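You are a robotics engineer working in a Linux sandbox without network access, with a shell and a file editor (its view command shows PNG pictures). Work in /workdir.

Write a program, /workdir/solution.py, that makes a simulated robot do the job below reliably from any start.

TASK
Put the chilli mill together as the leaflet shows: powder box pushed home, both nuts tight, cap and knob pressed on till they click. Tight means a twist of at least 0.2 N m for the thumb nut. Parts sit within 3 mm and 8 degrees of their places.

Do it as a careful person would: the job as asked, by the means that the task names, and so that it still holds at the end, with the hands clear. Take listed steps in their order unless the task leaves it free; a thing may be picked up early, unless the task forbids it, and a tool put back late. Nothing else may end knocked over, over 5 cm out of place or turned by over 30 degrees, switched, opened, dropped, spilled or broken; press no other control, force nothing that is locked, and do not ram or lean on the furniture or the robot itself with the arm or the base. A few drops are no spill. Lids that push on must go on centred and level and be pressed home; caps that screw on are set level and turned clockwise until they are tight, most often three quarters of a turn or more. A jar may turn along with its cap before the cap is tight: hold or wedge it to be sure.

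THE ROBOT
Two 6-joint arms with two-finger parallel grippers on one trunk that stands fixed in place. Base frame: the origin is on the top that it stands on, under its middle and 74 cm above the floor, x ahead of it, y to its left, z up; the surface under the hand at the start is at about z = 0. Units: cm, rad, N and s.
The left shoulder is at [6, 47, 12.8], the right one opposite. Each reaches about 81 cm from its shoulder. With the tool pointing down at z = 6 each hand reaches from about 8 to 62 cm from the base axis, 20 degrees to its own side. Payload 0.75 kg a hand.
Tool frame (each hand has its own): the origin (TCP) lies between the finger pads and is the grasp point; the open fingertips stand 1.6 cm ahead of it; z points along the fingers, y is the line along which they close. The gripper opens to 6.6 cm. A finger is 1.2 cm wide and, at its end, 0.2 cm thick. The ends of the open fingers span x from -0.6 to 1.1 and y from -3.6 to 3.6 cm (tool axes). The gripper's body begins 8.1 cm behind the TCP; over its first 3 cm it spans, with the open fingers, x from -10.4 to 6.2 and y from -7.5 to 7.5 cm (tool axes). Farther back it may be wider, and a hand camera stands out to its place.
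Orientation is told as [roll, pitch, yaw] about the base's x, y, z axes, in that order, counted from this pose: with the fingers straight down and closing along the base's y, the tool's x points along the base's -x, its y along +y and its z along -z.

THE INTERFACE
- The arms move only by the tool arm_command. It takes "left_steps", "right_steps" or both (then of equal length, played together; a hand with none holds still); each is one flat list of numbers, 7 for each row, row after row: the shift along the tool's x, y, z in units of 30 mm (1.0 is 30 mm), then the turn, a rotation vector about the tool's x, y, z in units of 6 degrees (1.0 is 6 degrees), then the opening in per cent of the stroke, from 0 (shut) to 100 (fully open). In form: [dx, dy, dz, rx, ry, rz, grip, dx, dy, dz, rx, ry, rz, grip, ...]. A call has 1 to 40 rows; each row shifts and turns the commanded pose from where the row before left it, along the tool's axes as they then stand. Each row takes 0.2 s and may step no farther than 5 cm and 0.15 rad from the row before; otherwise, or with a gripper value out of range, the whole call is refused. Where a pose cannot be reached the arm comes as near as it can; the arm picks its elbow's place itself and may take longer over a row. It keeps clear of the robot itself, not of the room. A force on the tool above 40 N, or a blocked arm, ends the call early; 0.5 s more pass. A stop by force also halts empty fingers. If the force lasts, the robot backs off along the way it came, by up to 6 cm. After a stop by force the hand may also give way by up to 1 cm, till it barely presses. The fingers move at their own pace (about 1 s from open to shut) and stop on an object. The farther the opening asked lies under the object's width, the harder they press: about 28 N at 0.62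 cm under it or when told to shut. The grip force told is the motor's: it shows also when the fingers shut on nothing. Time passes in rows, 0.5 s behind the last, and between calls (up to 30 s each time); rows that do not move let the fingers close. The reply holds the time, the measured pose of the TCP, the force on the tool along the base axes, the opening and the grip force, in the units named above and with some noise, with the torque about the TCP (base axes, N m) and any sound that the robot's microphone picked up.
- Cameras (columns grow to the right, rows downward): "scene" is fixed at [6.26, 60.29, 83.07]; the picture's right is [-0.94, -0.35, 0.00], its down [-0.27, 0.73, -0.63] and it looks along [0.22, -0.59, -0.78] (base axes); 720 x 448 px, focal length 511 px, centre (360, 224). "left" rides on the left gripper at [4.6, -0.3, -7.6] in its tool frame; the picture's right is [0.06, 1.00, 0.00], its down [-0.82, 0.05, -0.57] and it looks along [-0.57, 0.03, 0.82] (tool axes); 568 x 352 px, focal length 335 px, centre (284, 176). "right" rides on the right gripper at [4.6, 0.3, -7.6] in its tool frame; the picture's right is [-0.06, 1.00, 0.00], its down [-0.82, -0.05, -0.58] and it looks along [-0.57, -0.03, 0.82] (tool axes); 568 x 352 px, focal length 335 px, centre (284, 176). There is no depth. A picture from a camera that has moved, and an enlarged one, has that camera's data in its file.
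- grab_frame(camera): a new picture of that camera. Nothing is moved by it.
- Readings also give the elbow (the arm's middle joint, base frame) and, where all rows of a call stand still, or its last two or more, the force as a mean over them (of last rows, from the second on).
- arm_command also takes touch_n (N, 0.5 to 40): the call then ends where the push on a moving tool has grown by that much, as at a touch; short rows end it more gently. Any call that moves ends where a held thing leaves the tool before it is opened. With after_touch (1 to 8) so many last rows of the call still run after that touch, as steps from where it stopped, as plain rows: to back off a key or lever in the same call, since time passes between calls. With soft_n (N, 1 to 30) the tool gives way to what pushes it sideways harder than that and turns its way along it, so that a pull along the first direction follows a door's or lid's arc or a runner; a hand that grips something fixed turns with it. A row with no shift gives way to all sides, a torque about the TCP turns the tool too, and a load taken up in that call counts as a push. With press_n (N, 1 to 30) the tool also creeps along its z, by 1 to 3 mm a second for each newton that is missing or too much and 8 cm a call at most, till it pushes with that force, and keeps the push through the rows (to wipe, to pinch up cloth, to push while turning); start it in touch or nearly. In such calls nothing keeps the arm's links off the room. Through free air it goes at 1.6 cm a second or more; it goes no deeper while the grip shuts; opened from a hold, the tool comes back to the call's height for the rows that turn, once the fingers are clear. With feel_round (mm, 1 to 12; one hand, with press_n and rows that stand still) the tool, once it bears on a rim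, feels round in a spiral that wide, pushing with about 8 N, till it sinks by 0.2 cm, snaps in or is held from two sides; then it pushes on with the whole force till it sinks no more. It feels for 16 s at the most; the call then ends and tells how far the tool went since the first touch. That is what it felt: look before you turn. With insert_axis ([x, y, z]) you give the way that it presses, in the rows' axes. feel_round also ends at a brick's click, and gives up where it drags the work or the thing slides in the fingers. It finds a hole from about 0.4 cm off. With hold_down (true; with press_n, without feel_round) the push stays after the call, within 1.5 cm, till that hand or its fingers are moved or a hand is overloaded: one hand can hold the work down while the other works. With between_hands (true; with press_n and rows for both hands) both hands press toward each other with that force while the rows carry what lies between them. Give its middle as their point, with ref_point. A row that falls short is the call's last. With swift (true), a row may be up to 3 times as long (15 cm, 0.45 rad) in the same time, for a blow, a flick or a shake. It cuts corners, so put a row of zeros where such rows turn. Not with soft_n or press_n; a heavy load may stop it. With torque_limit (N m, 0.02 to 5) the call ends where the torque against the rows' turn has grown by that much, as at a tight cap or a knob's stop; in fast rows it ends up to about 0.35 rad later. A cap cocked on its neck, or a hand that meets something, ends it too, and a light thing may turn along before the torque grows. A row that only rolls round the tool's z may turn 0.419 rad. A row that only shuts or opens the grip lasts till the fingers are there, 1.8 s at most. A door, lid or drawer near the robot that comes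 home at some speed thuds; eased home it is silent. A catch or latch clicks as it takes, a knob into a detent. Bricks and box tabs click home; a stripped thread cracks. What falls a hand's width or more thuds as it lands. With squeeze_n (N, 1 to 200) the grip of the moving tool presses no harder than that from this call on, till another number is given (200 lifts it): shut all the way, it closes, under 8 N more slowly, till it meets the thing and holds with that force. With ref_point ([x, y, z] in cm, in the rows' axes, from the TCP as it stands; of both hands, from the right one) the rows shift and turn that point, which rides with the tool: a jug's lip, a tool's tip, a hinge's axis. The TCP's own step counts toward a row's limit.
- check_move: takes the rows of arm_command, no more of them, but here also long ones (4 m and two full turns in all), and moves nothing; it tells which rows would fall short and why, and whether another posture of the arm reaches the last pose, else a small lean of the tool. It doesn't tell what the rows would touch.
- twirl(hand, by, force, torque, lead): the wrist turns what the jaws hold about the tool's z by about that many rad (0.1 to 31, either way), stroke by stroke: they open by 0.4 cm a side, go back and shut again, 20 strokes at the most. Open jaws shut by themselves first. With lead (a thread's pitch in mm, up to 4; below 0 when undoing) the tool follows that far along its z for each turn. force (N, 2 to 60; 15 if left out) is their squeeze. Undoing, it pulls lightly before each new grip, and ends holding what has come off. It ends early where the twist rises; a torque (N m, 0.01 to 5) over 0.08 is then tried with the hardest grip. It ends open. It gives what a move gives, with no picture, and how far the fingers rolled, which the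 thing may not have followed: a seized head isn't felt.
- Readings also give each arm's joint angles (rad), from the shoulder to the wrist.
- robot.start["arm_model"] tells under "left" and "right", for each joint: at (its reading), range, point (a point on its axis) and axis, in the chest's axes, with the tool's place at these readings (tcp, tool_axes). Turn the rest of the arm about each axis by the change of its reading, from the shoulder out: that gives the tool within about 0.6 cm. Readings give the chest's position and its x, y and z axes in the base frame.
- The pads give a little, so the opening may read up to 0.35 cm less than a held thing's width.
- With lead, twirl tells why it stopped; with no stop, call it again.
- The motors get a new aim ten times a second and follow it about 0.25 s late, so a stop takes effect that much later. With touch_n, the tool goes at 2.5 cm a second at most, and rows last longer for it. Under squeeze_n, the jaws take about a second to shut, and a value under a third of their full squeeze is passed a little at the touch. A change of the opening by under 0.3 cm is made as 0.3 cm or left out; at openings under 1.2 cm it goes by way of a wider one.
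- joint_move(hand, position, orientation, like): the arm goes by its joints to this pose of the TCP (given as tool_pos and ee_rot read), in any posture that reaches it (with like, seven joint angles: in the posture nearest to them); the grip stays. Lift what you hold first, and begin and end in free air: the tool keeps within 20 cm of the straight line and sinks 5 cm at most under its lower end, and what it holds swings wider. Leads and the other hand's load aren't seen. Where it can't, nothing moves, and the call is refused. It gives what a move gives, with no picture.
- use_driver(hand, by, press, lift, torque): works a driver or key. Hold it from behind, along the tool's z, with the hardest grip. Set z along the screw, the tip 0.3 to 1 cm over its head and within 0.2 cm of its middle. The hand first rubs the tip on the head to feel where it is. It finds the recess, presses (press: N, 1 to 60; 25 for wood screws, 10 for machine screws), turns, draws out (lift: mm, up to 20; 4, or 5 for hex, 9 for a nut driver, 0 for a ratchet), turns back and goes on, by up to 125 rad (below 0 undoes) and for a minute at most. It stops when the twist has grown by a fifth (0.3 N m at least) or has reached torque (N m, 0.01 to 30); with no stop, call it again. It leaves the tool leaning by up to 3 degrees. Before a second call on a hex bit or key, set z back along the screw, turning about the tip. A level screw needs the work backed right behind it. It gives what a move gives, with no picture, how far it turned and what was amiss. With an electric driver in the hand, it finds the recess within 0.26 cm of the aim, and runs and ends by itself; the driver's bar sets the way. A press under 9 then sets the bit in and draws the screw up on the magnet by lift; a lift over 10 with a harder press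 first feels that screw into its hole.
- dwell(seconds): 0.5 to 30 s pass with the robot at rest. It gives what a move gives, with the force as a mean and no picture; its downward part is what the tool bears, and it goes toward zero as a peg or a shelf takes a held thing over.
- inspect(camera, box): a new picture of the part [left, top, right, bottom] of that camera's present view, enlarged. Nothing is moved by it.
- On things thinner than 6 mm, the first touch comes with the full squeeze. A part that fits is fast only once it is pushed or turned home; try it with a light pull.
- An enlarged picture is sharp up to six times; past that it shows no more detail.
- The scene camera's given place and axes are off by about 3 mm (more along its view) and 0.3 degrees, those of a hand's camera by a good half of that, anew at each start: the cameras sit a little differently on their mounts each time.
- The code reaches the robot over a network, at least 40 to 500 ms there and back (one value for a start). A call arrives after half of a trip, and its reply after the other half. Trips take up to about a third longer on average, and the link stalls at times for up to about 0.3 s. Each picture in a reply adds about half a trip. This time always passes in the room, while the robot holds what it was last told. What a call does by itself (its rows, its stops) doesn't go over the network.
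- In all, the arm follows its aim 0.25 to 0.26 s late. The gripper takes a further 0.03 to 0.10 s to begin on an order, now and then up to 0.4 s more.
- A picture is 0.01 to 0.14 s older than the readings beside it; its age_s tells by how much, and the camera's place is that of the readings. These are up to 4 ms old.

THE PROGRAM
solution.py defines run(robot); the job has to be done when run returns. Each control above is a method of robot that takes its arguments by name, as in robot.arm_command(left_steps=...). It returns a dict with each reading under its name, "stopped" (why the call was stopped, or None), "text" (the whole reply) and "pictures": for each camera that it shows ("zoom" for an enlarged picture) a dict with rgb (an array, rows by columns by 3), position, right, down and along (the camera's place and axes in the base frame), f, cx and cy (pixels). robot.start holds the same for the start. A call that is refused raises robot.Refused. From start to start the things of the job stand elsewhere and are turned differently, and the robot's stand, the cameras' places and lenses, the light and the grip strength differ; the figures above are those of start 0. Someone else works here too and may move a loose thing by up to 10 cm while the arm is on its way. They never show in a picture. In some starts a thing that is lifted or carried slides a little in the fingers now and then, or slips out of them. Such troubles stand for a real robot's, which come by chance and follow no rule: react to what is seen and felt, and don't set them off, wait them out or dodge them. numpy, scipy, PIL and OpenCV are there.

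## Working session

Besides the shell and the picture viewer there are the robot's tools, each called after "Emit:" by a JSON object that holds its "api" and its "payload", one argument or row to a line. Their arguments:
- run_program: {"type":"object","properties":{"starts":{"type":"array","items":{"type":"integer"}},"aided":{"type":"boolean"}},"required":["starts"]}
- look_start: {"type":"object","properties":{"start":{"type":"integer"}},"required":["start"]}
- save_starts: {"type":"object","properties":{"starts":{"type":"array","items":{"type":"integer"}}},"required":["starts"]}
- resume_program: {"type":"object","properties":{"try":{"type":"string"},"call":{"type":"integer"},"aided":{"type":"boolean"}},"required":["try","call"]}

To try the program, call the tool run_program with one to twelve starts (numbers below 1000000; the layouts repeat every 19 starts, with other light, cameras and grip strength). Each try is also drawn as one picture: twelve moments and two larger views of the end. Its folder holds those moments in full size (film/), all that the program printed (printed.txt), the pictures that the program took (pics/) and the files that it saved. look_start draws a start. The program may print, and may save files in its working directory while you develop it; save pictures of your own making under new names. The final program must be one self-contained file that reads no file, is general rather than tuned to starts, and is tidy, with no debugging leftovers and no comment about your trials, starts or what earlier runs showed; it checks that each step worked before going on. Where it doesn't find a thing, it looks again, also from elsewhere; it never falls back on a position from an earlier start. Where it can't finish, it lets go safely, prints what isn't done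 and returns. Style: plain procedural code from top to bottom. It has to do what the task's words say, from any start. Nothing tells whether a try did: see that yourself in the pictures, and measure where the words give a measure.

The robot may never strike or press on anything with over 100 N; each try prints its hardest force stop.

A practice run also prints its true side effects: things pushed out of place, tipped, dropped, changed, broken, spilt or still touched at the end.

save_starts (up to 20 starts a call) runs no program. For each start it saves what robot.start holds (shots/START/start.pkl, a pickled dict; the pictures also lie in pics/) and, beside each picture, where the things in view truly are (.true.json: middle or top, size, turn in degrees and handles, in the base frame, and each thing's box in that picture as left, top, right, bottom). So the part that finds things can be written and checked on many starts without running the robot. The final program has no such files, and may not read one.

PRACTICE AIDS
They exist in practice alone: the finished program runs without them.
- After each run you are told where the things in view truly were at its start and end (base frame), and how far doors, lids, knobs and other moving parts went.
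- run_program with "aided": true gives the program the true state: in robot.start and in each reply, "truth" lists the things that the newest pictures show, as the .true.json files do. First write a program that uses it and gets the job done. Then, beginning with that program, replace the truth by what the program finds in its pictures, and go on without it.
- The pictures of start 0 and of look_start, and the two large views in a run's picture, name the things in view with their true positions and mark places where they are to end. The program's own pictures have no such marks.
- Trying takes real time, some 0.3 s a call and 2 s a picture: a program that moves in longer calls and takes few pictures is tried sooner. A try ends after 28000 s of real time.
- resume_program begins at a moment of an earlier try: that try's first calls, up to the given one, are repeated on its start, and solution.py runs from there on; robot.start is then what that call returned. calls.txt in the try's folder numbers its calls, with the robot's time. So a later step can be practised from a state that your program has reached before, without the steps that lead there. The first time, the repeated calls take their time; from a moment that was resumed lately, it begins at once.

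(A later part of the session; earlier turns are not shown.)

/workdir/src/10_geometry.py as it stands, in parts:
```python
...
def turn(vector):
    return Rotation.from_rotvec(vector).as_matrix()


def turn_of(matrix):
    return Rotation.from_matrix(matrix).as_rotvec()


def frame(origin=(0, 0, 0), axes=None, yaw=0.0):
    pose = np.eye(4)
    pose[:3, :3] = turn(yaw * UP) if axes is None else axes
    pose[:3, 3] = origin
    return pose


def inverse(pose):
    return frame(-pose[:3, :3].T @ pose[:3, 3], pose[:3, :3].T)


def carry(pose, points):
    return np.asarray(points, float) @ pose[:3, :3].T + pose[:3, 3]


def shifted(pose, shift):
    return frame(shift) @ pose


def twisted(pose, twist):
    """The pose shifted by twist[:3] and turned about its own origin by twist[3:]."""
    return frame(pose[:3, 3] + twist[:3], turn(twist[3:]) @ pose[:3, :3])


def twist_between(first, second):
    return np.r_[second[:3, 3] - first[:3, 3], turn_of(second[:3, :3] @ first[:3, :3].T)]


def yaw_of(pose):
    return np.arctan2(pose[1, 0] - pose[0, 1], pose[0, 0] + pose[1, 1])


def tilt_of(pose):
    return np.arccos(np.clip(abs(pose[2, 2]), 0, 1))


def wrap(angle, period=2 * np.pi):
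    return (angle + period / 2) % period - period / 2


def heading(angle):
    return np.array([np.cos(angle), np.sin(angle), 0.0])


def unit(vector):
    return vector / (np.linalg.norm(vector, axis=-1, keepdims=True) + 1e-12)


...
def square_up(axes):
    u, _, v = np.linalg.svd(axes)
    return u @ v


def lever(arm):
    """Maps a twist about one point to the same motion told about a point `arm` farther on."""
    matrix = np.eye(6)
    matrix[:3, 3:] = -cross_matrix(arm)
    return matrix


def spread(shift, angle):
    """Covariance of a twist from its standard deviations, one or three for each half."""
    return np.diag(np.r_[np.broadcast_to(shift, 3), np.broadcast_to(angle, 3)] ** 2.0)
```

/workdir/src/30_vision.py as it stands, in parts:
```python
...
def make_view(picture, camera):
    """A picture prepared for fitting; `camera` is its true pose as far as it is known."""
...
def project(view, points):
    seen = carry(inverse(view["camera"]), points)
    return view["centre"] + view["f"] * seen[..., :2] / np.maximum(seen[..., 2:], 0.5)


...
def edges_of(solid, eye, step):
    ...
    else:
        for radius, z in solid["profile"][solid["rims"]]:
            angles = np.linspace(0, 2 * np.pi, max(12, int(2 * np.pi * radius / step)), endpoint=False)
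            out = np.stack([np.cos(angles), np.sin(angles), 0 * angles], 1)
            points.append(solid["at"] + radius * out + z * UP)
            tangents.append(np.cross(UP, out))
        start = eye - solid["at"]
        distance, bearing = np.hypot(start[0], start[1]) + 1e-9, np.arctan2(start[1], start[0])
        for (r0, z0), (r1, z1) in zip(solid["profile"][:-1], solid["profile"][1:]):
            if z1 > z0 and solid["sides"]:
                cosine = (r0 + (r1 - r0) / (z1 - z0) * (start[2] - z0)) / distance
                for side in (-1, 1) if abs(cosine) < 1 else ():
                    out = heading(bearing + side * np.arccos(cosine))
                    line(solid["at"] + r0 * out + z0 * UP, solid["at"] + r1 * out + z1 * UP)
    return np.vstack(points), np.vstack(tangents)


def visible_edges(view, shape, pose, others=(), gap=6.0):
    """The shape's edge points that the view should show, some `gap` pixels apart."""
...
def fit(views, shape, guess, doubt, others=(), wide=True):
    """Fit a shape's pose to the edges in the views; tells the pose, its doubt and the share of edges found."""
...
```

View /workdir/pics/a.png

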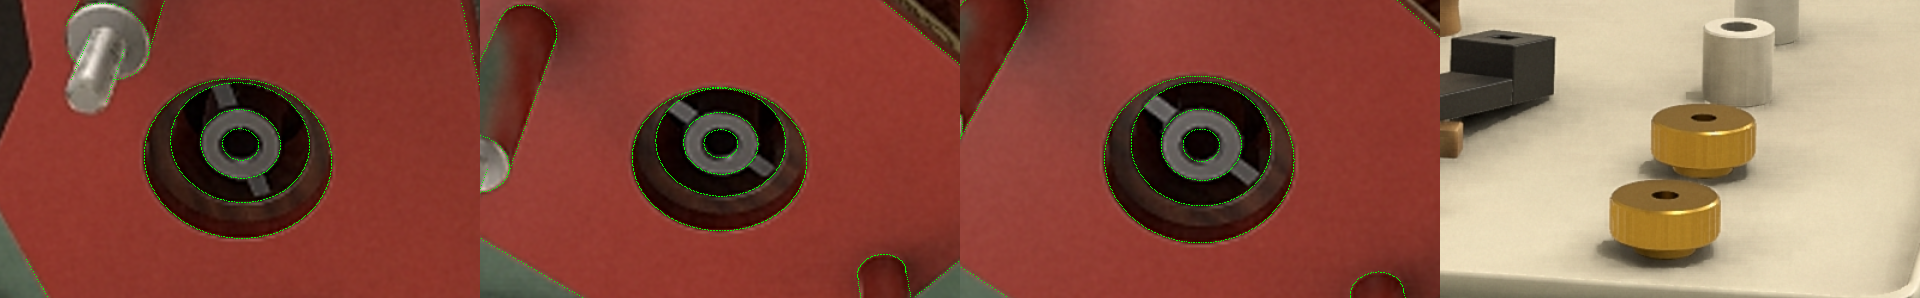

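```bash
cd /workdir/src; cat > 20_shapes.py <<'E'
# ---------------------------------------------------------------- the parts, in cm, each in its own frame

# Tints: the least step in lightness, redness and yellowness that a material makes against plain ground.
STEEL = (0, 0, 0)
RED = (0, 0.5, 0)
BRASS = (0, 0, 0.4)
WOOD = (0, 0.2, 0)
BLACK = (-0.4, 0, 0)
CREAM = (0.3, 0, 0)


def block(low, high, tint, weight=1.0, foot=True):
    corners = np.array([low, high], float)
    return {"corners": corners, "middle": corners.mean(0), "tint": tint, "weight": weight, "foot": foot}


def lathe(profile, rims, tint, at=(0, 0), weight=1.0, smooth=False):
    """A turned solid: (radius, height) points up its outside and down its inside; `rims` are the sharp ones."""
    profile, at = np.array(profile, float), np.array([at[0], at[1], 0.0])
    solid = {"profile": profile, "rims": list(rims), "at": at, "middle": at + profile[:, 1].mean() * UP,
             "tint": tint, "weight": weight}
    if smooth:
        outside = profile[:profile[:, 1].argmax() + 1]
        length = np.r_[0, np.cumsum(np.linalg.norm(np.diff(outside, axis=0), axis=1))]
        solid["curve"] = CubicSpline(length, outside)(np.linspace(0, length[-1], 400))
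    return solid


def circle(radius, height, at=(0, 0), weight=1.0):
    return lathe([(radius, height)], [0], STEEL, at, weight)


POST_X, POST_TOP, PLATE_TOP, FACE_Y, TRAY_FLOOR = 5.6, 13.85, 8.6, -5.5, 0.4
PIN_X = 7.0

SHAPES = {
    "mill": [block((-7.5, -6.5, 0.4), (7.5, 6.5, 1.6), RED, 0.15),
             block((-6.6, -5.5, 1.6), (6.6, 5.5, 7.8), WOOD, 0.4),
             block((-6.9, -5.8, 7.8), (6.9, 5.8, PLATE_TOP), RED),
             circle(2.15, PLATE_TOP + 0.01)]
            + [lathe([(0.65, PLATE_TOP), (0.65, POST_TOP), (0.28, POST_TOP), (0.28, 15.7), (0, 15.7)], [0, 1], STEEL, (x, 0))
               for x in (-POST_X, POST_X)],
    "tray": [block((-14, -15.5, 0.0), (14, 15.5, 1.2), CREAM)],
    "box": [block((-3.6, -3.6, 0), (3.6, 6.0, 0.4), WOOD, 0.0),
            block((-3.6, -3.6, 0), (-3.2, 6.0, 3.5), WOOD),
            block((3.2, -3.6, 0), (3.6, 6.0, 3.5), WOOD),
            block((-3.6, 5.6, 0), (3.6, 6.0, 3.5), WOOD),
            block((-3.6, -3.6, 0), (3.6, -3.2, 3.5), WOOD, 0.3),
            block((-4.2, -4.2, 0), (4.2, -3.6, 4.0), (-0.3, 0.2, 0)),
            block((-0.7, -6.0, 1.3), (0.7, -4.2, 2.7), BRASS, 0.0)],
    "spindle": [lathe([(0.4, 0), (0.4, 1.6)], [], STEEL, weight=0.0),
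                lathe([(0, 1.6), (1.42, 1.6), (1.3, 2.3), (0.62, 3.7), (0, 3.7)], [1], BLACK),
                lathe([(0.45, 3.7), (0.45, 10.4), (0, 10.4)], [0, 1], STEEL),
                block((-0.31, -0.31, 10.4), (0.31, 0.31, 12.0), STEEL),
                lathe([(0.29, 12.0), (0.29, 13.3), (0.2, 13.4), (0, 13.4)], [1], STEEL)],
    "stand": [block((-2.5, -2.5, 0), (2.5, 2.5, 2.0), WOOD)],
    "ring": [lathe([(2.1, 0), (2.1, 2.1), (1.57, 2.1), (1.6, 0)], [0, 1, 2, 3], BLACK)],
    "hopper": [lathe([(2.5, 0), (2.5, 1.2), (2.95, 1.8), (3.46, 2.4), (3.81, 3.2), (4.05, 4.0), (4.25, 4.8), (4.05, 4.8),
                      (3.6, 3.2), (3.2, 2.4), (2.2, 1.3), (2.2, 0)], [0, 6, 7], BRASS)],
    "bar": [block((-6.7, -1.2, 0), (6.7, 1.2, 0.7), RED), circle(0.49, 0.71)]
           + [circle(0.35, 0.71, (x, 0)) for x in (-POST_X, POST_X)],
    "nut": [lathe([(0.7, 0), (0.7, 0.4), (1.3, 0.4), (1.3, 1.35), (1.25, 1.4), (0.32, 1.4), (0.32, 0)], [2, 3, 5], BRASS)],
    "spacer": [lathe([(0.95, 0), (0.95, 1.95), (0.5, 1.95)], [0, 1], STEEL),
               lathe([(0.5, 1.95), (0.5, 0), (0, 0)], [0], BLACK)],
    "crank": [block((-1.1, -1, 0), (1.1, 1, 1.55), BLACK),
              block((1.1, -1, 0.1), (8.0, 1, 0.68), BLACK),
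              block((-0.34, -0.34, 1.55), (0.34, 0.34, 1.56), BLACK, 0.6),
              lathe([(0.35, 0.68), (0.35, 2.62), (0.27, 2.7), (0, 2.7)], [1], STEEL, (PIN_X, 0))],
    "cap": [lathe([(0.9, 0), (0.9, 0.7), (0.9, 1.3), (0.8, 1.7), (0.5, 1.9), (0, 2.0)], [0], STEEL, smooth=True)],
    "knob": [lathe([(0.93, 0), (0.85, 0.5), (0.91, 1), (1.07, 1.5), (1.25, 2), (1.34, 2.5), (1.23, 3), (0.85, 3.37), (0, 3.5)],
                   [0], WOOD, smooth=True)],
}

# Where each part belongs, in the mill's frame: its front is -y and the crank points to the back.
SEATS = {
    "box": frame((0, FACE_Y + 3.6, 1.6)),
    "spindle": frame((0, 0, 6.2)),
    "ring": frame((0, 0, 7.8)),
    "hopper": frame((0, 0, PLATE_TOP)),
    "bar": frame((0, 0, POST_TOP)),
    "first nut": frame((-POST_X, 0, POST_TOP + 0.7)),
    "second nut": frame((POST_X, 0, POST_TOP + 0.7)),
    "spacer": frame((0, 0, POST_TOP + 0.7)),
    "crank": frame((0, 0, 16.6), yaw=np.pi / 2),
    "cap": frame((0, 0, 18.15)),
    "knob": frame((0, PIN_X, 17.3)),
}


E
cat > 00_head.py <<'E'
import cv2
import numpy as np
from scipy.interpolate import CubicSpline
from scipy.spatial.transform import Rotation

E
python3 - <<'E'
s=open('30_vision.py').read()
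old=s[s.index("        for (r0, z0), (r1, z1) in zip(solid[\"profile\"][:-1], solid[\"profile\"][1:]):\n            if z1 > z0 and solid[\"sides\"]"):s.index("    return np.vstack(points), np.vstack(tangents)")]
new='''        curve = solid.get("curve", solid["profile"])
        low, high = curve[:-1], curve[1:]
        rise = np.maximum(high[:, 1] - low[:, 1], 1e-9)
        cosine = (low[:, 0] + (high[:, 0] - low[:, 0]) / rise * (start[2] - low[:, 1])) / distance
        shown = (rise > 1e-6) & (np.abs(cosine) < 1)
        for side in (-1, 1):
            angles = bearing + side * np.arccos(cosine[shown])
            out = np.stack([np.cos(angles), np.sin(angles), 0 * angles], 1)
            ends = [solid["at"] + end[shown, :1] * out + end[shown, 1:] * UP for end in (low, high)]
            if "curve" in solid:
                way = np.cumsum(np.linalg.norm(np.diff(ends[0], axis=0, prepend=ends[0][:1]), axis=1))
                spaced = np.unique(way // step, return_index=True)[1]
                points.append(ends[0][spaced])
                tangents.append(unit(np.cross(np.cross(np.cross(UP, out), ends[1] - ends[0]), ends[0] - eye))[spaced])
            else:
                for a, b in zip(*ends):
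                    line(a, b)
'''
open('30_vision.py','w').write(s.replace(old,new))
E
cat > 40_arms.py <<'E'
# ---------------------------------------------------------------- the arms

HANDS = ("left", "right")
JOINTS = [0, 1, 3, 4, 5, 6]
STROKE = 6.6                                # widest opening of the fingers
WRIST, REACH = 20.0, 58.8                   # from the wrist to the TCP; from the shoulder to the wrist, kept off straight
FINGERS_DOWN = np.diag([-1.0, 1.0, -1.0])
FRICTION = np.array([2.0, 15.0, 5.5, 4.0, 5.0, 3.5]) / 1000     # how far each joint trails its aim, in rad

state = {}


class Trouble(Exception):
    """A step did not work."""


def other(hand):
    return "left" if hand == "right" else "right"


def set_up(robot):
    state.clear()
    state.update(robot=robot, reading=robot.start, fitted={}, things={}, arms={})
    chest = np.array(robot.start["chest position"])
    for hand in HANDS:
        model = robot.start["arm_model"][hand]
        points = np.array(model["point"])[JOINTS] + chest
        state["arms"][hand] = {
            "zero": np.array(model["at"])[JOINTS], "range": np.array(model["range"])[JOINTS], "points": points,
            "axes": unit(np.array(model["axis"])[JOINTS]), "shoulder": points[1],
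            "tool": frame(np.array(model["tcp"]) + chest, square_up(np.array(model["tool_axes"]).T)),
            "lag": np.zeros(6), "friction": FRICTION.copy(), "opening": STROKE, "fix": np.eye(4)}
    take_reading(robot.start)
    start_calibration()


def take_reading(reply):
    state["reading"] = reply
    for hand, arm in state["arms"].items():
        axes = Rotation.from_euler("xyz", reply[hand + "_ee_rot"]).as_matrix() @ FINGERS_DOWN
        arm["joints"] = solve(hand, frame(reply[hand + "_tool_pos"], axes), np.array(reply[hand + "_joint angles"])[JOINTS])
        arm["width"] = reply[hand + "_width"]
    return reply


def forward(hand, joints):
    """The tool's pose at these joint angles, and the twist that each joint gives it."""
    arm = state["arms"][hand]
    pose, axes, points = np.eye(4), [], []
    for axis, point, spin in zip(arm["axes"], arm["points"], turn(arm["axes"] * (joints - arm["zero"])[:, None])):
        axes.append(pose[:3, :3] @ axis)
        points.append(carry(pose, point))
        pose = pose @ frame(point - spin @ point, spin)
    pose = pose @ arm["tool"]
    return pose, np.vstack([np.cross(axes, pose[:3, 3] - np.array(points)).T, np.transpose(axes)])


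def solve(hand, goal, joints):
    """The joint angles near the given ones that bring the tool to the goal."""
    joints = np.array(joints, float)
    for _ in range(40):
        pose, motion = forward(hand, joints)
        miss = twist_between(pose, goal)
        if np.abs(miss).max() < 1e-4:
            break
        step = np.linalg.solve(motion.T @ motion + 1e-5 * np.eye(6), motion.T @ miss)
        joints += step * min(1.0, 0.35 / np.abs(step).max())
    return joints


def bearing_from(hand, point):
    away = np.asarray(point)[:2] - state["arms"][hand]["shoulder"][:2]
    return np.arctan2(away[1], away[0])


def stretch(hand, pose):
    return np.linalg.norm(carry(pose, (0, 0, -WRIST)) - state["arms"][hand]["shoulder"])


def posture(hand, goal):
    """The elbow-up joint angles for a pose, or None where it is out of comfortable reach."""
    arm = state["arms"][hand]
    if not 17 < stretch(hand, goal) < REACH:
        return None
    seed = np.array([arm["axes"][0, 2] * bearing_from(hand, carry(goal, (0, 0, -WRIST))), 0.0, 1.6, 0.0, 1.4, 0.0])
    pose, motion = forward(hand, seed)
    seed[5] = turn_of(goal[:3, :3] @ pose[:3, :3].T) @ motion[3:, 5]
    joints = solve(hand, goal, seed)
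    joints[5] = wrap(joints[5])
    inside = np.all((joints > arm["range"][:, 0] + 0.12) & (joints < arm["range"][:, 1] - 0.12))
    reached = np.abs(twist_between(forward(hand, joints)[0], goal)).max() < 0.01
    return joints if inside and reached and abs(joints[3]) < 1.5 and joints[4] > 0.25 else None


def hand_pose(point, yaw, lean=0.0):
    """A tool pose whose camera looks toward `yaw`, with the fingers leaning that way from straight down."""
    return frame(point, turn(yaw * UP) @ turn([0, -lean, 0]) @ FINGERS_DOWN)


def tool(hand):
    """Where the tool truly is, as far as it is known."""
    return state["arms"][hand]["fix"] @ forward(hand, state["arms"][hand]["joints"] + joint_offsets(hand))[0]


def joints_for(hand, goal, near):
    """The joint readings at which the tool is truly at the goal."""
    offsets = joint_offsets(hand)
    return solve(hand, inverse(state["arms"][hand]["fix"]) @ goal, near + offsets) - offsets


def play(hand, path, opening=None, rest=0, dead=0.0008, **options):
    """Take the arm through a list of joint readings, aiming past each by what friction holds back."""
    arm = state["arms"][hand]
    arm["opening"] = arm["opening"] if opening is None else opening
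    grip = float(np.clip(100 * arm["opening"] / STROKE, 0, 100))
    began, lag_before = arm["joints"], arm["lag"]
    here, lag, last, rows = forward(hand, began + lag_before)[0], lag_before, began, []
    for joints in path:
        moving = np.abs(joints - last) > dead
        lag = np.where(moving, np.sign(joints - last) * arm["friction"], lag)
        last = np.where(moving, joints, last)
        there = forward(hand, last + lag)[0]
        shift, spin = np.split(twist_between(np.eye(4), inverse(here) @ there), 2)
        count = int(max(np.linalg.norm(shift) / 4.9, np.linalg.norm(spin) / 0.148)) + 1
        for index in range(count):
            part = turn(-spin * index / count) @ shift / count
            rows.append([*(part / 3), *(np.degrees(spin) / count / 6), grip])
        here = there
    rows += [[0, 0, 0, 0, 0, 0, grip]] * rest
    for first in range(0, len(rows), 40):
        steps = [float(value) for row in rows[first:first + 40] for value in row]
        reply = take_reading(state["robot"].arm_command(**{hand + "_steps": steps}, **options))
        if reply["stopped"]:
            break
    if reply["stopped"] or "press_n" in options:
        feel_lag(hand)
    else:
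        followed = np.abs(arm["joints"] - began) > 0.003
        arm["lag"] = np.where(followed & (np.abs(last - arm["joints"]) < arm["friction"] + 0.004) & (np.abs(last - began) > 0.05),
                              lag, last + lag - arm["joints"])
    return reply


def feel_lag(hand):
    """After a call that moved the aim by itself: read from the motors' effort how far the aim leads."""
    state["arms"][hand]["lag"] = np.zeros(6)


def ease(length, step):
    """Shares of a way that starts and ends gently, with no step much over `step`."""
    count = int(length / step) + 1
    if count < 3:
        return np.arange(1, count + 1) / count
    speeds = np.r_[0.4, 0.8, np.ones(count - 2), 0.7, 0.3]
    return np.cumsum(speeds) / speeds.sum()


def follow(hand, poses, **options):
    path = [state["arms"][hand]["joints"]]
    for pose in poses:
        path.append(joints_for(hand, pose, path[-1]))
    return play(hand, path[1:], **options)


def line(start, goal, step=2.5):
    twist = twist_between(start, goal)
    length = max(np.linalg.norm(twist[:3]), 28 * np.linalg.norm(twist[3:]))
    return [twisted(start, share * twist) for share in ease(length, step)]


def slide(hand, goal, step=2.5, **options):
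    """Move the tool straight to the goal."""
    return follow(hand, line(tool(hand), goal, step), **options)


def settle(hand, goal, within=0.06, point=(0, 0, 0), tries=5, height=0.15):
    """Creep until a point of the tool is where the goal has it."""
    for _ in range(tries + 1):
        now = tool(hand)
        miss = carry(goal, point) - carry(now, point)
        there = np.hypot(*miss[:2]) < within and abs(miss[2]) < height and np.linalg.norm(twist_between(now, goal)[3:]) < 0.015
        if there or _ == tries:
            return there
        slide(hand, goal)


def travel(hand, goal, level, opening=None, step=3.6):
    """Rise to `level`, swing round the shoulder to above the goal, and come down on it."""
    arm = state["arms"][hand]
    start, end = tool(hand), posture(hand, goal)
    if end is None:
        raise Trouble("the %s arm cannot reach where it has to go" % hand)
    begin = arm["joints"] + joint_offsets(hand)
    bearings = [bearing_from(hand, pose[:3, 3]) for pose in (start, goal)]
    radii = [np.linalg.norm((pose[:3, 3] - arm["shoulder"])[:2]) for pose in (start, goal)]
    heights = [max(level, pose[2, 3]) for pose in (start, goal)]
    way = np.hypot((bearings[1] - bearings[0]) * np.mean(radii), radii[1] - radii[0])
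    spin = np.abs(end - begin)[3:].max() + abs(end[0] - begin[0])
    poses = []
    for share in np.linspace(0, 1, int(max(way / 2, spin / 0.08)) + 2):
        point = arm["shoulder"] + np.interp(share, [0, 1], radii) * heading(np.interp(share, [0, 1], bearings))
        point[2] = np.interp(share, [0, 1], heights)
        pose = frame(point, forward(hand, begin + share * (end - begin))[0][:3, :3])
        while stretch(hand, pose) > REACH + 0.7:
            pose = shifted(pose, -0.3 * heading(bearing_from(hand, point)))
        poses.append(pose)
    poses = [start] + poses + [goal]
    twists = [twist_between(a, b) for a, b in zip(poses, poses[1:])]
    marks = np.r_[0, np.cumsum([max(np.linalg.norm(t[:3]), 28 * np.linalg.norm(t[3:])) + 1e-6 for t in twists])]
    path = []
    for mark in ease(marks[-1], step) * marks[-1]:
        index = min(np.searchsorted(marks, mark), len(twists)) - 1
        path.append(twisted(poses[index], twists[index] * (mark - marks[index]) / (marks[index + 1] - marks[index])))
    reply = follow(hand, path, opening=opening)
    if reply["stopped"]:
        raise Trouble("the %s arm was stopped on its way: %s" % (hand, reply["stopped"]))


def set_fingers(hand, opening, **options):
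    play(hand, [], opening=opening, rest=1, **options)
    return state["arms"][hand]["width"]


E
cat > 50_calib.py <<'E'
# ---------------------------------------------------------------- calibration

# The readings are off by an offset in each joint and in each hand camera's mount. A Kalman filter learns these,
# together with the places (x, y, yaw) of the mill and the trays, from every picture in which those are fitted.
SLOTS = {"left": 0, "right": 12, "mill": 24, "left tray": 27, "right tray": 30}
ON_TABLE = np.eye(6)[:, [0, 1, 5]]


def start_calibration():
    arm = [0.02, 0.015, 0.015, 0.035, 0.035, 0.055] + [0.18] * 3 + [0.004] * 3
    state["mean"] = np.zeros(33)
    state["doubt"] = np.diag(np.array(arm * 2 + [10.0, 10.0, 1.0] * 3) ** 2)


def joint_offsets(hand):
    return state["mean"][SLOTS[hand]:][:6]


def place_of(landmark):
    x, y, yaw = state["mean"][SLOTS[landmark]:][:3]
    return frame((x, y, 0), yaw=yaw)


def set_place(landmark, pose, shift=3.0, angle=0.2):
    span = slice(SLOTS[landmark], SLOTS[landmark] + 3)
    state["mean"][span] = pose[0, 3], pose[1, 3], yaw_of(pose)
    state["doubt"][span, :] = state["doubt"][:, span] = 0
    state["doubt"][span, span] = np.diag([shift, shift, angle]) ** 2


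def camera_in_tool(view):
    error = state["mean"][SLOTS[view["hand"]] + 6:][:6]
    return twisted(view["mount"], error)


def aim_view(view, fixed=True):
    """Set the view's camera by the present calibration; tells how it moves with the calibration's numbers."""
    hand = view["hand"]
    pose, motion = forward(hand, view["joints"] + joint_offsets(hand))
    view["tool"] = state["arms"][hand]["fix"] @ pose if fixed else pose
    view["camera"] = view["tool"] @ camera_in_tool(view)
    rows = np.zeros((6, len(state["mean"])))
    rows[:, SLOTS[hand]:][:, :6] = lever(view["camera"][:3, 3] - pose[:3, 3]) @ motion
    rows[:, SLOTS[hand] + 6:][:, :6] = np.kron(np.eye(2), pose[:3, :3])
    return rows


def seeming_motion(view, pose, landmark=None):
    """How a thing's seeming pose in the view depends on the calibration, and the doubt that is left beyond that."""
    reach = lever(pose[:3, 3] - view["camera"][:3, 3])
    rows = -reach @ aim_view(view, fixed=False)
    if landmark:
        rows[:, SLOTS[landmark]:][:, :3] = ON_TABLE
    return rows, reach @ spread(0.08, 0.004) @ reach.T


def learn(view, landmark, found):
    """Fold one fitted pose of a landmark into the calibration."""
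    in_camera = inverse(view["camera"]) @ found["pose"]
    before = state["mean"].copy()
    for _ in range(3):
        rows, noise = seeming_motion(view, place_of(landmark), landmark)
        miss = twist_between(place_of(landmark), view["camera"] @ in_camera) + rows @ (state["mean"] - before)
        gain = state["doubt"] @ rows.T @ np.linalg.inv(rows @ state["doubt"] @ rows.T + noise + 2 * found["doubt"])
        state["mean"] = before + gain @ miss
    state["doubt"] = state["doubt"] - gain @ rows @ state["doubt"]
    state["doubt"] = (state["doubt"] + state["doubt"].T) / 2
    aim_view(view, fixed=False)
    return view["camera"] @ in_camera


def look(hand, at=None, zoom=1.0):
    """A new view from a hand's camera, enlarged round the point `at` if asked, with the fingers blanked out."""
    arm = state["arms"][hand]
    if zoom > 1:
        whole = arm["whole view"]
        whole["camera"] = tool(hand) @ camera_in_tool(whole)
        half = whole["centre"] / zoom
        middle = np.clip(project(whole, at), half, 2 * whole["centre"] - half)
        box = [float(value) for value in np.r_[middle - half, middle + half]]
        picture = state["robot"].inspect(camera=hand, box=box)["pictures"]["zoom"]
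    else:
        picture = state["robot"].grab_frame(camera=hand)["pictures"][hand]
    return hand_view(hand, picture)


def hand_view(hand, picture):
    arm = state["arms"][hand]
    told = frame(picture["position"], square_up(np.stack([picture[key] for key in ("right", "down", "along")], 1)))
    view = make_view(picture, told)
    if "whole view" not in arm:
        mount = inverse(forward(hand, arm["joints"])[0]) @ told
        arm["whole view"] = {"hand": hand, "mount": mount, "f": view["f"], "centre": view["centre"]}
    mount = arm["whole view"]["mount"]
    arm["joints"] = solve(hand, told @ inverse(mount), arm["joints"])
    view.update(hand=hand, mount=mount, joints=arm["joints"])
    aim_view(view)
    for side in (-1, 1):
        edge = side * (arm["width"] / 2 - 0.15)
        outline = [(1.15, edge, 1.55), (-0.25, edge, 1.5), (-1.6, edge, -4.8), (-1.6, edge + 12 * side, -4.8), (-0.5, edge + 12 * side, 0.4)]
        cv2.fillPoly(view["covered"], [project(view, carry(view["tool"], outline)).round().astype(np.int32)], 1)
    return view


E
cd ../dev; cat > hooks.py <<'E'

# ================= development hooks =================
import pickle, time, traceback, os
np.set_printoptions(precision=2,suppress=True,linewidth=200)
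LOG=open('log.txt','a'); _t0=time.time(); _n=[0]
def note(*a):
    print('%4d %6.1f'%(_n[0],state['reading']['clock'] if state else 0),*a,file=LOG,flush=True)
def show(T): return '(%.2f %.2f %.2f y%.1f t%.1f)'%(*T[:3,3],np.degrees(yaw_of(T)),np.degrees(tilt_of(T)))
def overlay(view,items,gap=3):
    im=np.ascontiguousarray(view['rgb'][...,::-1]).copy()
    cs,_=cv2.findContours(view['covered'],cv2.RETR_LIST,cv2.CHAIN_APPROX_SIMPLE);cv2.drawContours(im,cs,-1,(255,100,0),1)
    for i,(sh,T) in enumerate(items):
        e=visible_edges(view,sh,T,[it for j,it in enumerate(items) if j!=i],gap=gap)
        for a in e['pixels']: im[int(a[1]),int(a[0])]=[(0,255,0),(255,255,0),(255,0,255),(0,255,255)][min(i,3)]
    return im
TRUTH={}
class Spy:
    def __init__(s,r): s.r=r; s.start=r.start; s.Refused=r.Refused; s.keep(r.start)
    def keep(s,o):
        for t in o.get('truth',[]): TRUTH[t['name']]=t
    def __getattr__(s,k):
        def f(**a):
            _n[0]+=1
            o=getattr(s.r,k)(**a); s.keep(o)
            ex=[l for l in o['text'].split('\n') if not l.startswith(('clock','left_','right_','chest','taken','left joints','right joints')) and 'times; it has' not in l]
            if o['stopped'] or ex: note('   !',k,{x:y for x,y in a.items() if 'steps' not in x},o['stopped'],ex)
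            return o
        return f
def truth(n):
    t=TRUTH.get(n); return t and (t['centre'],t['yaw'],t['tilt'],t['foot_top_z'])
E
cat > ../build.sh <<'E'
#!/bin/bash
# usage: build.sh [dev files...]   (no arguments: the clean program)
cd /workdir
cat src/*.py > solution.py
if [ $# -gt 0 ]; then cat dev/hooks.py >> solution.py; for f in "$@"; do cat dev/$f >> solution.py; done; fi
python3 -m py_compile solution.py && wc -l solution.py
E
chmod +x ../build.sh; cat > t1.py <<'E'
def sight(hand,tag=''):
    v=look(hand);G=place_of('mill');rows,noise=seeming_motion(v,G,'mill')
    f=fit([v],SHAPES['mill'],G,rows@state['doubt']@rows.T+2*noise)
    cv2.imwrite('o%03d.jpg'%_n[0],overlay(v,[(SHAPES['mill'],f['pose'])]))
    d=twist_between(G,f['pose'])
    if f['share']>.5: p=learn(v,'mill',f)
    note(tag,hand,'%.2f'%f['share'],int(f['count']),d[:3],np.degrees(d[3:]),show(place_of('mill')),truth('chilli mill'),(joint_offsets(hand)*1000).round())
def run(robot):
    robot=Spy(robot);set_up(robot)
    for h in HANDS: hand_view(h,robot.start['pictures'][h])
    t=TRUTH['chilli mill'];set_place('mill',frame(t['centre'],yaw=np.radians(t['yaw'])),1,.05)
    m=place_of('mill')[:3,3];h='left'
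    travel('right',hand_pose((20,-35,26),0),26)
    for yaw,lean,back,z in [(0,0,6,22),(-1.2,.4,12,22),(-1.9,0,6,21)]:
        travel(h,hand_pose(m+z*UP-back*heading(yaw),yaw,lean),21);sight(h)
    rng=np.random.default_rng(1)
    g0=hand_pose(m+(-1,5,20),-1.2)
    for i in range(8):
        g=shifted(g0,rng.normal(size=3)*(.2 if i%2 else .8))
        for k in range(4):
            slide(h,g);d=twist_between(g,tool(h));a=state['arms'][h]
            note(i,k,d[:3],(d[3:]*1000).round(),((a['joints']-joints_for(h,g,a['joints']))*1000).round(),(a['lag']*1000).round(),state['reading']['left_force'],state['reading']['left_moment'])
    M=place_of('mill');posts=[carry(M,(s*POST_X,0,0)) for s in (-1,1)];p=min(posts,key=lambda p:np.linalg.norm(p-state['arms'][h]['shoulder']))
    yaw=yaw_of(M)+np.pi/2;yaw=wrap(yaw+1.2,np.pi)-1.2
    g=hand_pose(p+11*UP,yaw)@frame((-.4,0,0))
    travel(h,shifted(g,8*UP),20,opening=5);sight(h);slide(h,g);settle(h,g)
    note('w',set_fingers(h,0));sight(h,'gripped')
    for dz in (.5,1,2,3):
        r=slide(h,shifted(g,dz*UP),rest=3);note(dz,show(tool(h)),r['left_mean force'],r['left_moment'],r['left_width']);robot.grab_frame(camera='scene');note(truth('chilli mill'))
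    slide(h,g);robot.grab_frame(camera='scene');note(truth('chilli mill'))
    for a in (.4,.8):
        poses=[frame(m+(-6*b,0,0))@frame(yaw=b)@frame(-m)@g for b in np.linspace(a-.4,a,7)[1:]]
        r=follow(h,poses,rest=2);note(np.degrees(a),show(tool(h)),r['left_mean force'],r['left_moment']);robot.grab_frame(camera='scene');note(truth('chilli mill'))
    poses=line(tool(h),shifted(tool(h),(-5,0,0)),1);r=follow(h,poses);robot.grab_frame(camera='scene');note(truth('chilli mill'),r['left_force'])
    set_fingers(h,5);slide(h,shifted(tool(h),9*UP))
E
cd ..; ./build.sh t1.py
```

```text
845 solution.py
```

Emit:
{"api": "run_program", "payload": {
  "starts": [18],
  "aided": true
}}

```text
start 18: the program crashed; ended at 64 s after 56 calls; force stops 0; side effects: ml case is still touched; picture: runs/008_start18/film.png
truly, at the start (base frame, cm): chilli mill middle [25.5, 2.0, 7.9], turned 158.0 degrees; powder box middle [25.9, 23.3, 2.4], turned -88.0 degrees; burr spindle middle [40.0, 21.2, 7.5], turned -88.0 degrees; ring burr middle [24.6, 35.3, 1.5], turned -88.0 degrees; brass hopper middle [37.2, 34.1, 2.8], turned -88.0 degrees; red bridge bar middle [39.9, -22.4, 1.6], turned -89.0 degrees; white spacer middle [24.1, -30.8, 1.4], turned -89.0 degrees; black crank middle [40.0, -43.2, 2.8], turned -136.0 degrees; thumb nut middle [23.8, -17.8, 1.1], turned -89.0 degrees; thumb nut middle [24.0, -24.3, 1.1], turned -89.0 degrees; domed cap middle [24.3, -36.8, 1.4], turned -89.0 degrees; wooden crank knob middle [33.7, -35.6, 2.2], turned -89.0 degrees; leaflet middle [58.5, 0.1, 13.3], turned -89.0 degrees; crank tray middle [31.6, -27.6, 0.7], turned -89.0 degrees; burr tray middle [31.8, 31.0, 1.2], turned -88.0 degrees
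truly, at the end (base frame, cm): chilli mill middle [25.0, 2.3, 7.9], turned 155.0 degrees; powder box middle [25.9, 23.3, 2.4], turned -88.0 degrees; burr spindle middle [40.0, 21.2, 7.5], turned -88.0 degrees; ring burr middle [24.6, 35.3, 1.5], turned -88.0 degrees; brass hopper middle [37.2, 34.1, 2.8], turned -88.0 degrees; red bridge bar middle [39.9, -22.4, 1.6], turned -89.0 degrees; white spacer middle [24.1, -30.8, 1.4], turned -89.0 degrees; black crank middle [40.0, -43.2, 2.8], turned -136.0 degrees; thumb nut middle [23.8, -17.8, 1.1], turned -89.0 degrees; thumb nut middle [24.0, -24.3, 1.1], turned -89.0 degrees; domed cap middle [24.3, -36.8, 1.4], turned -89.0 degrees; wooden crank knob middle [33.7, -35.6, 2.2], turned -89.0 degrees; crank tray middle [31.6, -27.6, 0.7], turned -89.0 degrees; burr tray middle [31.8, 31.0, 1.2], turned -88.0 degrees; leaflet middle [58.5, 0.1, 13.3], turned -89.0 degrees
Traceback (most recent call last):
  File "solution.py", line 843, in run
    r=follow(h,poses,rest=2);note(np.degrees(a),show(tool(h)),r['left_mean force'],r['left_moment']);robot.grab_frame(camera='scene');note(truth('chilli mill'))
                                                              ~^^^^^^^^^^^^^^^^^^^
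KeyError: 'left_mean force'
```

```bash
cd /workdir; cat $(ls -d runs/* | tail -1)/log.txt
```

```text
   3    4.7  left 0.75 144 [-1.53 -1.22 -0.09] [-2.28  1.49  4.44] (25.06 2.19 0.00 y160.1 t0.0) ([25.5, 2.0, 7.9], 158.0, 0, [0.0, 15.7]) [ -1.   0.   1. -36.  27. -47.]
   5    8.6  left 0.75 163 [0.16 0.14 0.03] [-0.15  0.22  0.25] (25.16 2.23 0.00 y159.5 t0.0) ([25.5, 2.0, 7.9], 158.0, 0, [0.0, 15.7]) [  0.  -1.   2. -37.  29. -57.]
   7   11.7  left 0.74 171 [0.02 0.03 0.08] [-0.08  0.02  0.09] (25.19 2.22 0.00 y159.6 t0.0) ([25.5, 2.0, 7.9], 158.0, 0, [0.0, 15.7]) [  1.   0.   3. -38.  27. -55.]
   8   15.0 0 0 [ 0.22 -0.22 -0.26] [-4.  3. -1.] [-5.  9. -5.  5. -6. -5.] [  7. -24.   6.  -2.  -5.   4.] [5.4, -11.4, 4.5] [0.23, 0.05, -0.05]
   9   16.0 0 1 [ 0.13  0.09 -0.44] [11. -0. 10.] [-1.  6.  6. -5. -2.  8.] [  3. -21.  -0.   1.   7.  -5.] [5.8, -11.7, 2.9] [-0.18, -0.01, 0.01]
  10   16.9 0 2 [-0.01  0.21 -0.4 ] [15.  6.  7.] [-2.  5.  6. -1.  6.  5.] [  4. -20. -11.   5.  -1.  -9.] [0.0, 0.9, -4.9] [-0.16, -0.15, 0.0]
  11   17.9 0 3 [-0.01 -0.02 -0.32] [3. 4. 1.] [-1.  4.  5.  3. -4. -0.] [  3. -19. -10.   1.  -1.  -3.] [2.4, -3.5, -1.5] [0.13, 0.04, -0.03]
  12   18.9 1 0 [ 0.18  0.32 -0.13] [ 6.  2. 10.] [-6. -3.  9. -1.  0.  3.] [  8.  18. -15.  -3.   5.   0.] [-5.5, 10.1, -5.3] [-0.17, -0.16, -0.01]
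  13   19.8 1 1 [ 0.04  0.22 -0.11] [4. 4. 5.] [-4. -3.  8.  2.  0.  1.] [  6.  18. -13.   2.   5.  -4.] [-2.2, 6.1, -1.3] [0.07, -0.04, 0.02]
  14   20.9 1 2 [ 0.06  0.17 -0.09] [8. 5. 5.] [-3.  2. -0.  1.  7.  2.] [ 5. 13. -5. -5. -2. -5.] [-4.9, 10.5, -5.0] [-0.15, -0.01, 0.0]
  15   21.8 1 3 [ 0.09  0.16 -0.06] [ 6. -1.  3.] [-2. -0.  2. -3.  3.  1.] [  4. -15.  -8.  -1.  -8.  -4.] [0.7, -1.2, -1.4] [0.21, 0.08, -0.01]
  16   22.8 2 0 [ 0.15 -0.03 -0.47] [6. 3. 5.] [-3.  8.  3.  0. -5.  2.] [  5. -23.   2.   4.  -0.  -6.] [5.4, -10.9, 3.6] [0.22, 0.03, -0.05]
  17   23.8 2 1 [ 0.09  0.07 -0.44] [12.  6.  3.] [-3.  9.  2.  0.  2.  0.] [  5. -24.  -8.   4.   3.  -4.] [1.0, -2.2, -3.8] [-0.18, -0.14, 0.02]
  18   24.7 2 2 [ 0.07  0.01 -0.34] [7. 6. 3.] [-3.  7.  1.  2.  1.  0.] [  5. -22.  -6.   2.  -6.  -4.] [-0.3, 1.9, -4.3] [0.06, 0.0, 0.01]
  19   25.7 2 3 [ 0.17 -0.03 -0.29] [5. 0. 3.] [-2.  7. -1. -2. -1.  0.] [  4. -22.  -5.  -2.  -4.  -4.] [3.0, -5.4, -0.5] [0.19, 0.13, 0.01]
  20   26.6 3 0 [-0.07  0.15 -0.02] [6. 3. 5.] [-0. -1.  2.  0.  6.  5.] [-2. 16. -7.  4. -1. -9.] [-5.6, 11.4, -4.5] [-0.12, -0.14, 0.02]
  21   27.6 3 1 [-0.02  0.01 -0.08] [3. 4. 5.] [-1.  2. -1.  2.  3.  4.] [-1. 13. -5.  2. -8. -8.] [-5.1, 8.5, -3.1] [0.16, 0.14, 0.0]
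  22   28.6 3 2 [ 0.15 -0.02 -0.05] [ 1. -2.  5.] [-2.  3. -3. -2. -0.  3.] [  0. -18.  -3.  -2.  -5.  -6.] [-0.1, -0.3, -2.6] [0.06, 0.1, 0.0]
  23   29.5 3 3 [ 0.16 -0.1  -0.17] [-5. -1.  5.] [-3.  2.  2.  1. -9.  2.] [  5. -17.   3.   3.   4.  -5.] [5.5, -9.4, 3.1] [-0.01, -0.06, 0.02]
  24   30.5 4 0 [ 0.2  0.  -0.4] [5. 2. 4.] [-4.  7.  3. -0. -4. -0.] [  6. -22.   3.  -4.  -1.   4.] [4.3, -12.2, 3.6] [0.18, 0.1, -0.05]
  25   31.4 4 1 [ 0.15  0.05 -0.4 ] [8. 3. 4.] [-4.  7.  3. -0. -1.  1.] [  6. -22.  -9.  -4.   6.   3.] [2.1, -4.1, -1.9] [-0.19, -0.03, 0.0]
  26   32.4 4 2 [ 0.16  0.05 -0.36] [8. 3. 4.] [-4.  7.  2. -0. -0.  0.] [  6. -22.  -7.  -4.   5.   3.] [0.9, -3.1, -3.9] [-0.18, -0.04, 0.03]
  27   33.4 4 3 [ 0.16  0.05 -0.33] [6. 4. 4.] [-4.  6.  3.  1. -1. -0.] [  6. -21.  -8.  -5.   6.   4.] [1.4, -3.2, -2.1] [-0.19, -0.07, 0.01]
  28   34.3 5 0 [-0.06  0.24 -0.33] [10.  1.  5.] [ 0. -2. 14. -3. -3.  5.] [ -2. -19. -20.  -1.   8.  -8.] [1.2, -2.2, -3.0] [0.0, 0.08, 0.02]
  29   35.3 5 1 [-0.03  0.21 -0.1 ] [4. 3. 5.] [-2. -4.  9.  1.  0.  3.] [ -0.  19. -14.   3.   5.  -6.] [-2.1, 6.2, -1.1] [0.11, 0.02, 0.05]
  30   36.3 5 2 [-0.01  0.17 -0.18] [6. 4. 5.] [-2. -0.  7.  1.  1.  3.] [  4.  15. -12.  -5.   4.  -6.] [-4.8, 9.5, -4.3] [-0.2, -0.08, -0.03]
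  31   37.2 5 3 [ 0.11  0.13 -0.19] [7. 0. 5.] [-2.  2.  3. -3.  1.  3.] [ 4. 13. -9. -1. -6. -6.] [-4.5, 7.5, -2.3] [0.23, 0.05, 0.0]
  32   38.2 6 0 [ 0.19 -0.12 -0.23] [ 0. -1.  5.] [-2.  7. -2. -1. -5.  2.] [  4. -22.  -7.   5.  -0.   1.] [1.1, -2.1, -1.6] [0.12, -0.03, -0.04]
  33   39.1 6 1 [ 0.04  0.13 -0.44] [9. 6. 5.] [-3.  4.  8.  2. -2.  2.] [  5. -19.  -3.   2.   7.  -5.] [4.6, -12.3, 1.8] [0.09, 0.0, 0.0]
  34   40.1 6 2 [-0.    0.2  -0.45] [9. 6. 5.] [-3.  1. 13.  2. -4.  2.] [  5. -16. -19.  -6.   9.  -5.] [1.1, 0.2, -4.9] [-0.17, -0.01, -0.01]
  35   41.1 6 3 [ 0.01  0.19 -0.41] [7. 5. 5.] [-3.  0. 13.  2. -5.  2.] [  5. -15. -19.  -6.  10.  -5.] [0.7, -1.8, -3.7] [-0.14, -0.04, -0.01]
  36   42.0 7 0 [ 0.13  0.19 -0.52] [12.  8.  5.] [-6.  6.  8.  2. -0. -1.] [  4. -21. -14.  -6.   5.  -3.] [-0.2, -0.1, -4.5] [-0.2, -0.09, 0.02]
  37   43.0 7 1 [ 0.17  0.21 -0.38] [12.  3.  5.] [-4.  5.  6. -3.  2.  1.] [  6. -20. -11.  -1.   3.  -4.] [2.2, -3.8, -1.2] [0.1, 0.09, -0.05]
  38   43.9 7 2 [ 0.08  0.12 -0.3 ] [8. 4. 5.] [-3.  4.  4.  0.  1.  2.] [  5. -19. -10.   4.  -6.  -5.] [-0.8, 1.7, -2.9] [0.16, -0.01, 0.0]
  39   44.9 7 3 [ 0.08  0.09 -0.23] [6. 3. 5.] [-3.  3.  4.  0. -0.  2.] [  5. -18.  -9.   4.  -5.  -6.] [-1.4, 1.6, -3.9] [0.12, -0.02, -0.01]
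  41   47.3  left 0.69 119 [-0.06  0.18 -0.06] [0.06 0.13 0.11] (25.21 2.25 0.00 y159.4 t0.0) ([25.5, 2.0, 7.9], 158.0, 0, [0.0, 15.7]) [  1.  -1.   3. -38.  26. -61.]
  44   52.3 w 1.27
  45   52.3 gripped left 0.74 55 [ 0.08  0.19 -0.02] [ 0.16 -0.32  0.24] (25.22 2.27 0.00 y159.1 t0.0) ([25.5, 2.0, 7.9], 158.0, 0, [0.0, 15.7]) [  0.  -0.   2. -37.  28. -66.]
  46   54.5 0.5 (19.78 3.98 11.21 y-53.2 t0.6) [0.43, 2.73, -13.64] [-0.14, 0.01, -0.05] 1.27
  47   54.5 ([25.4, 2.2, 7.9], 157.0, 0, [0.0, 15.7])
  48   56.4 1 (19.82 4.11 11.46 y-54.4 t1.1) [-0.63, 7.18, -18.32] [-0.34, -0.09, 0.05] 1.27
  49   56.4 ([25.4, 2.3, 7.9], 156.0, 0, [0.0, 15.8])
  50   58.3 2 (19.86 4.07 12.14 y-51.9 t1.4) [-0.89, 8.14, -19.08] [-0.34, -0.09, -0.01] 1.27
  51   58.3 ([25.5, 2.3, 7.9], 156.0, 1, [0.0, 15.9])
  52   60.3 3 (19.84 4.07 12.76 y-48.7 t1.8) [-0.11, 4.83, -19.72] [-0.34, -0.09, 0.02] 1.27
  53   60.3 ([25.4, 2.3, 7.9], 156.0, 1, [0.0, 15.9])
  55   61.8 ([25.3, 2.3, 7.9], 157.0, 0, [0.0, 15.7])
  56   61.8    ! arm_command {} stopped in row 4 (left hand): the held thing left the tool; the commanded pose is now the measured one ['stopped in row 4 (left hand): the held thing left the tool; the commanded pose is now the measured one']
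```

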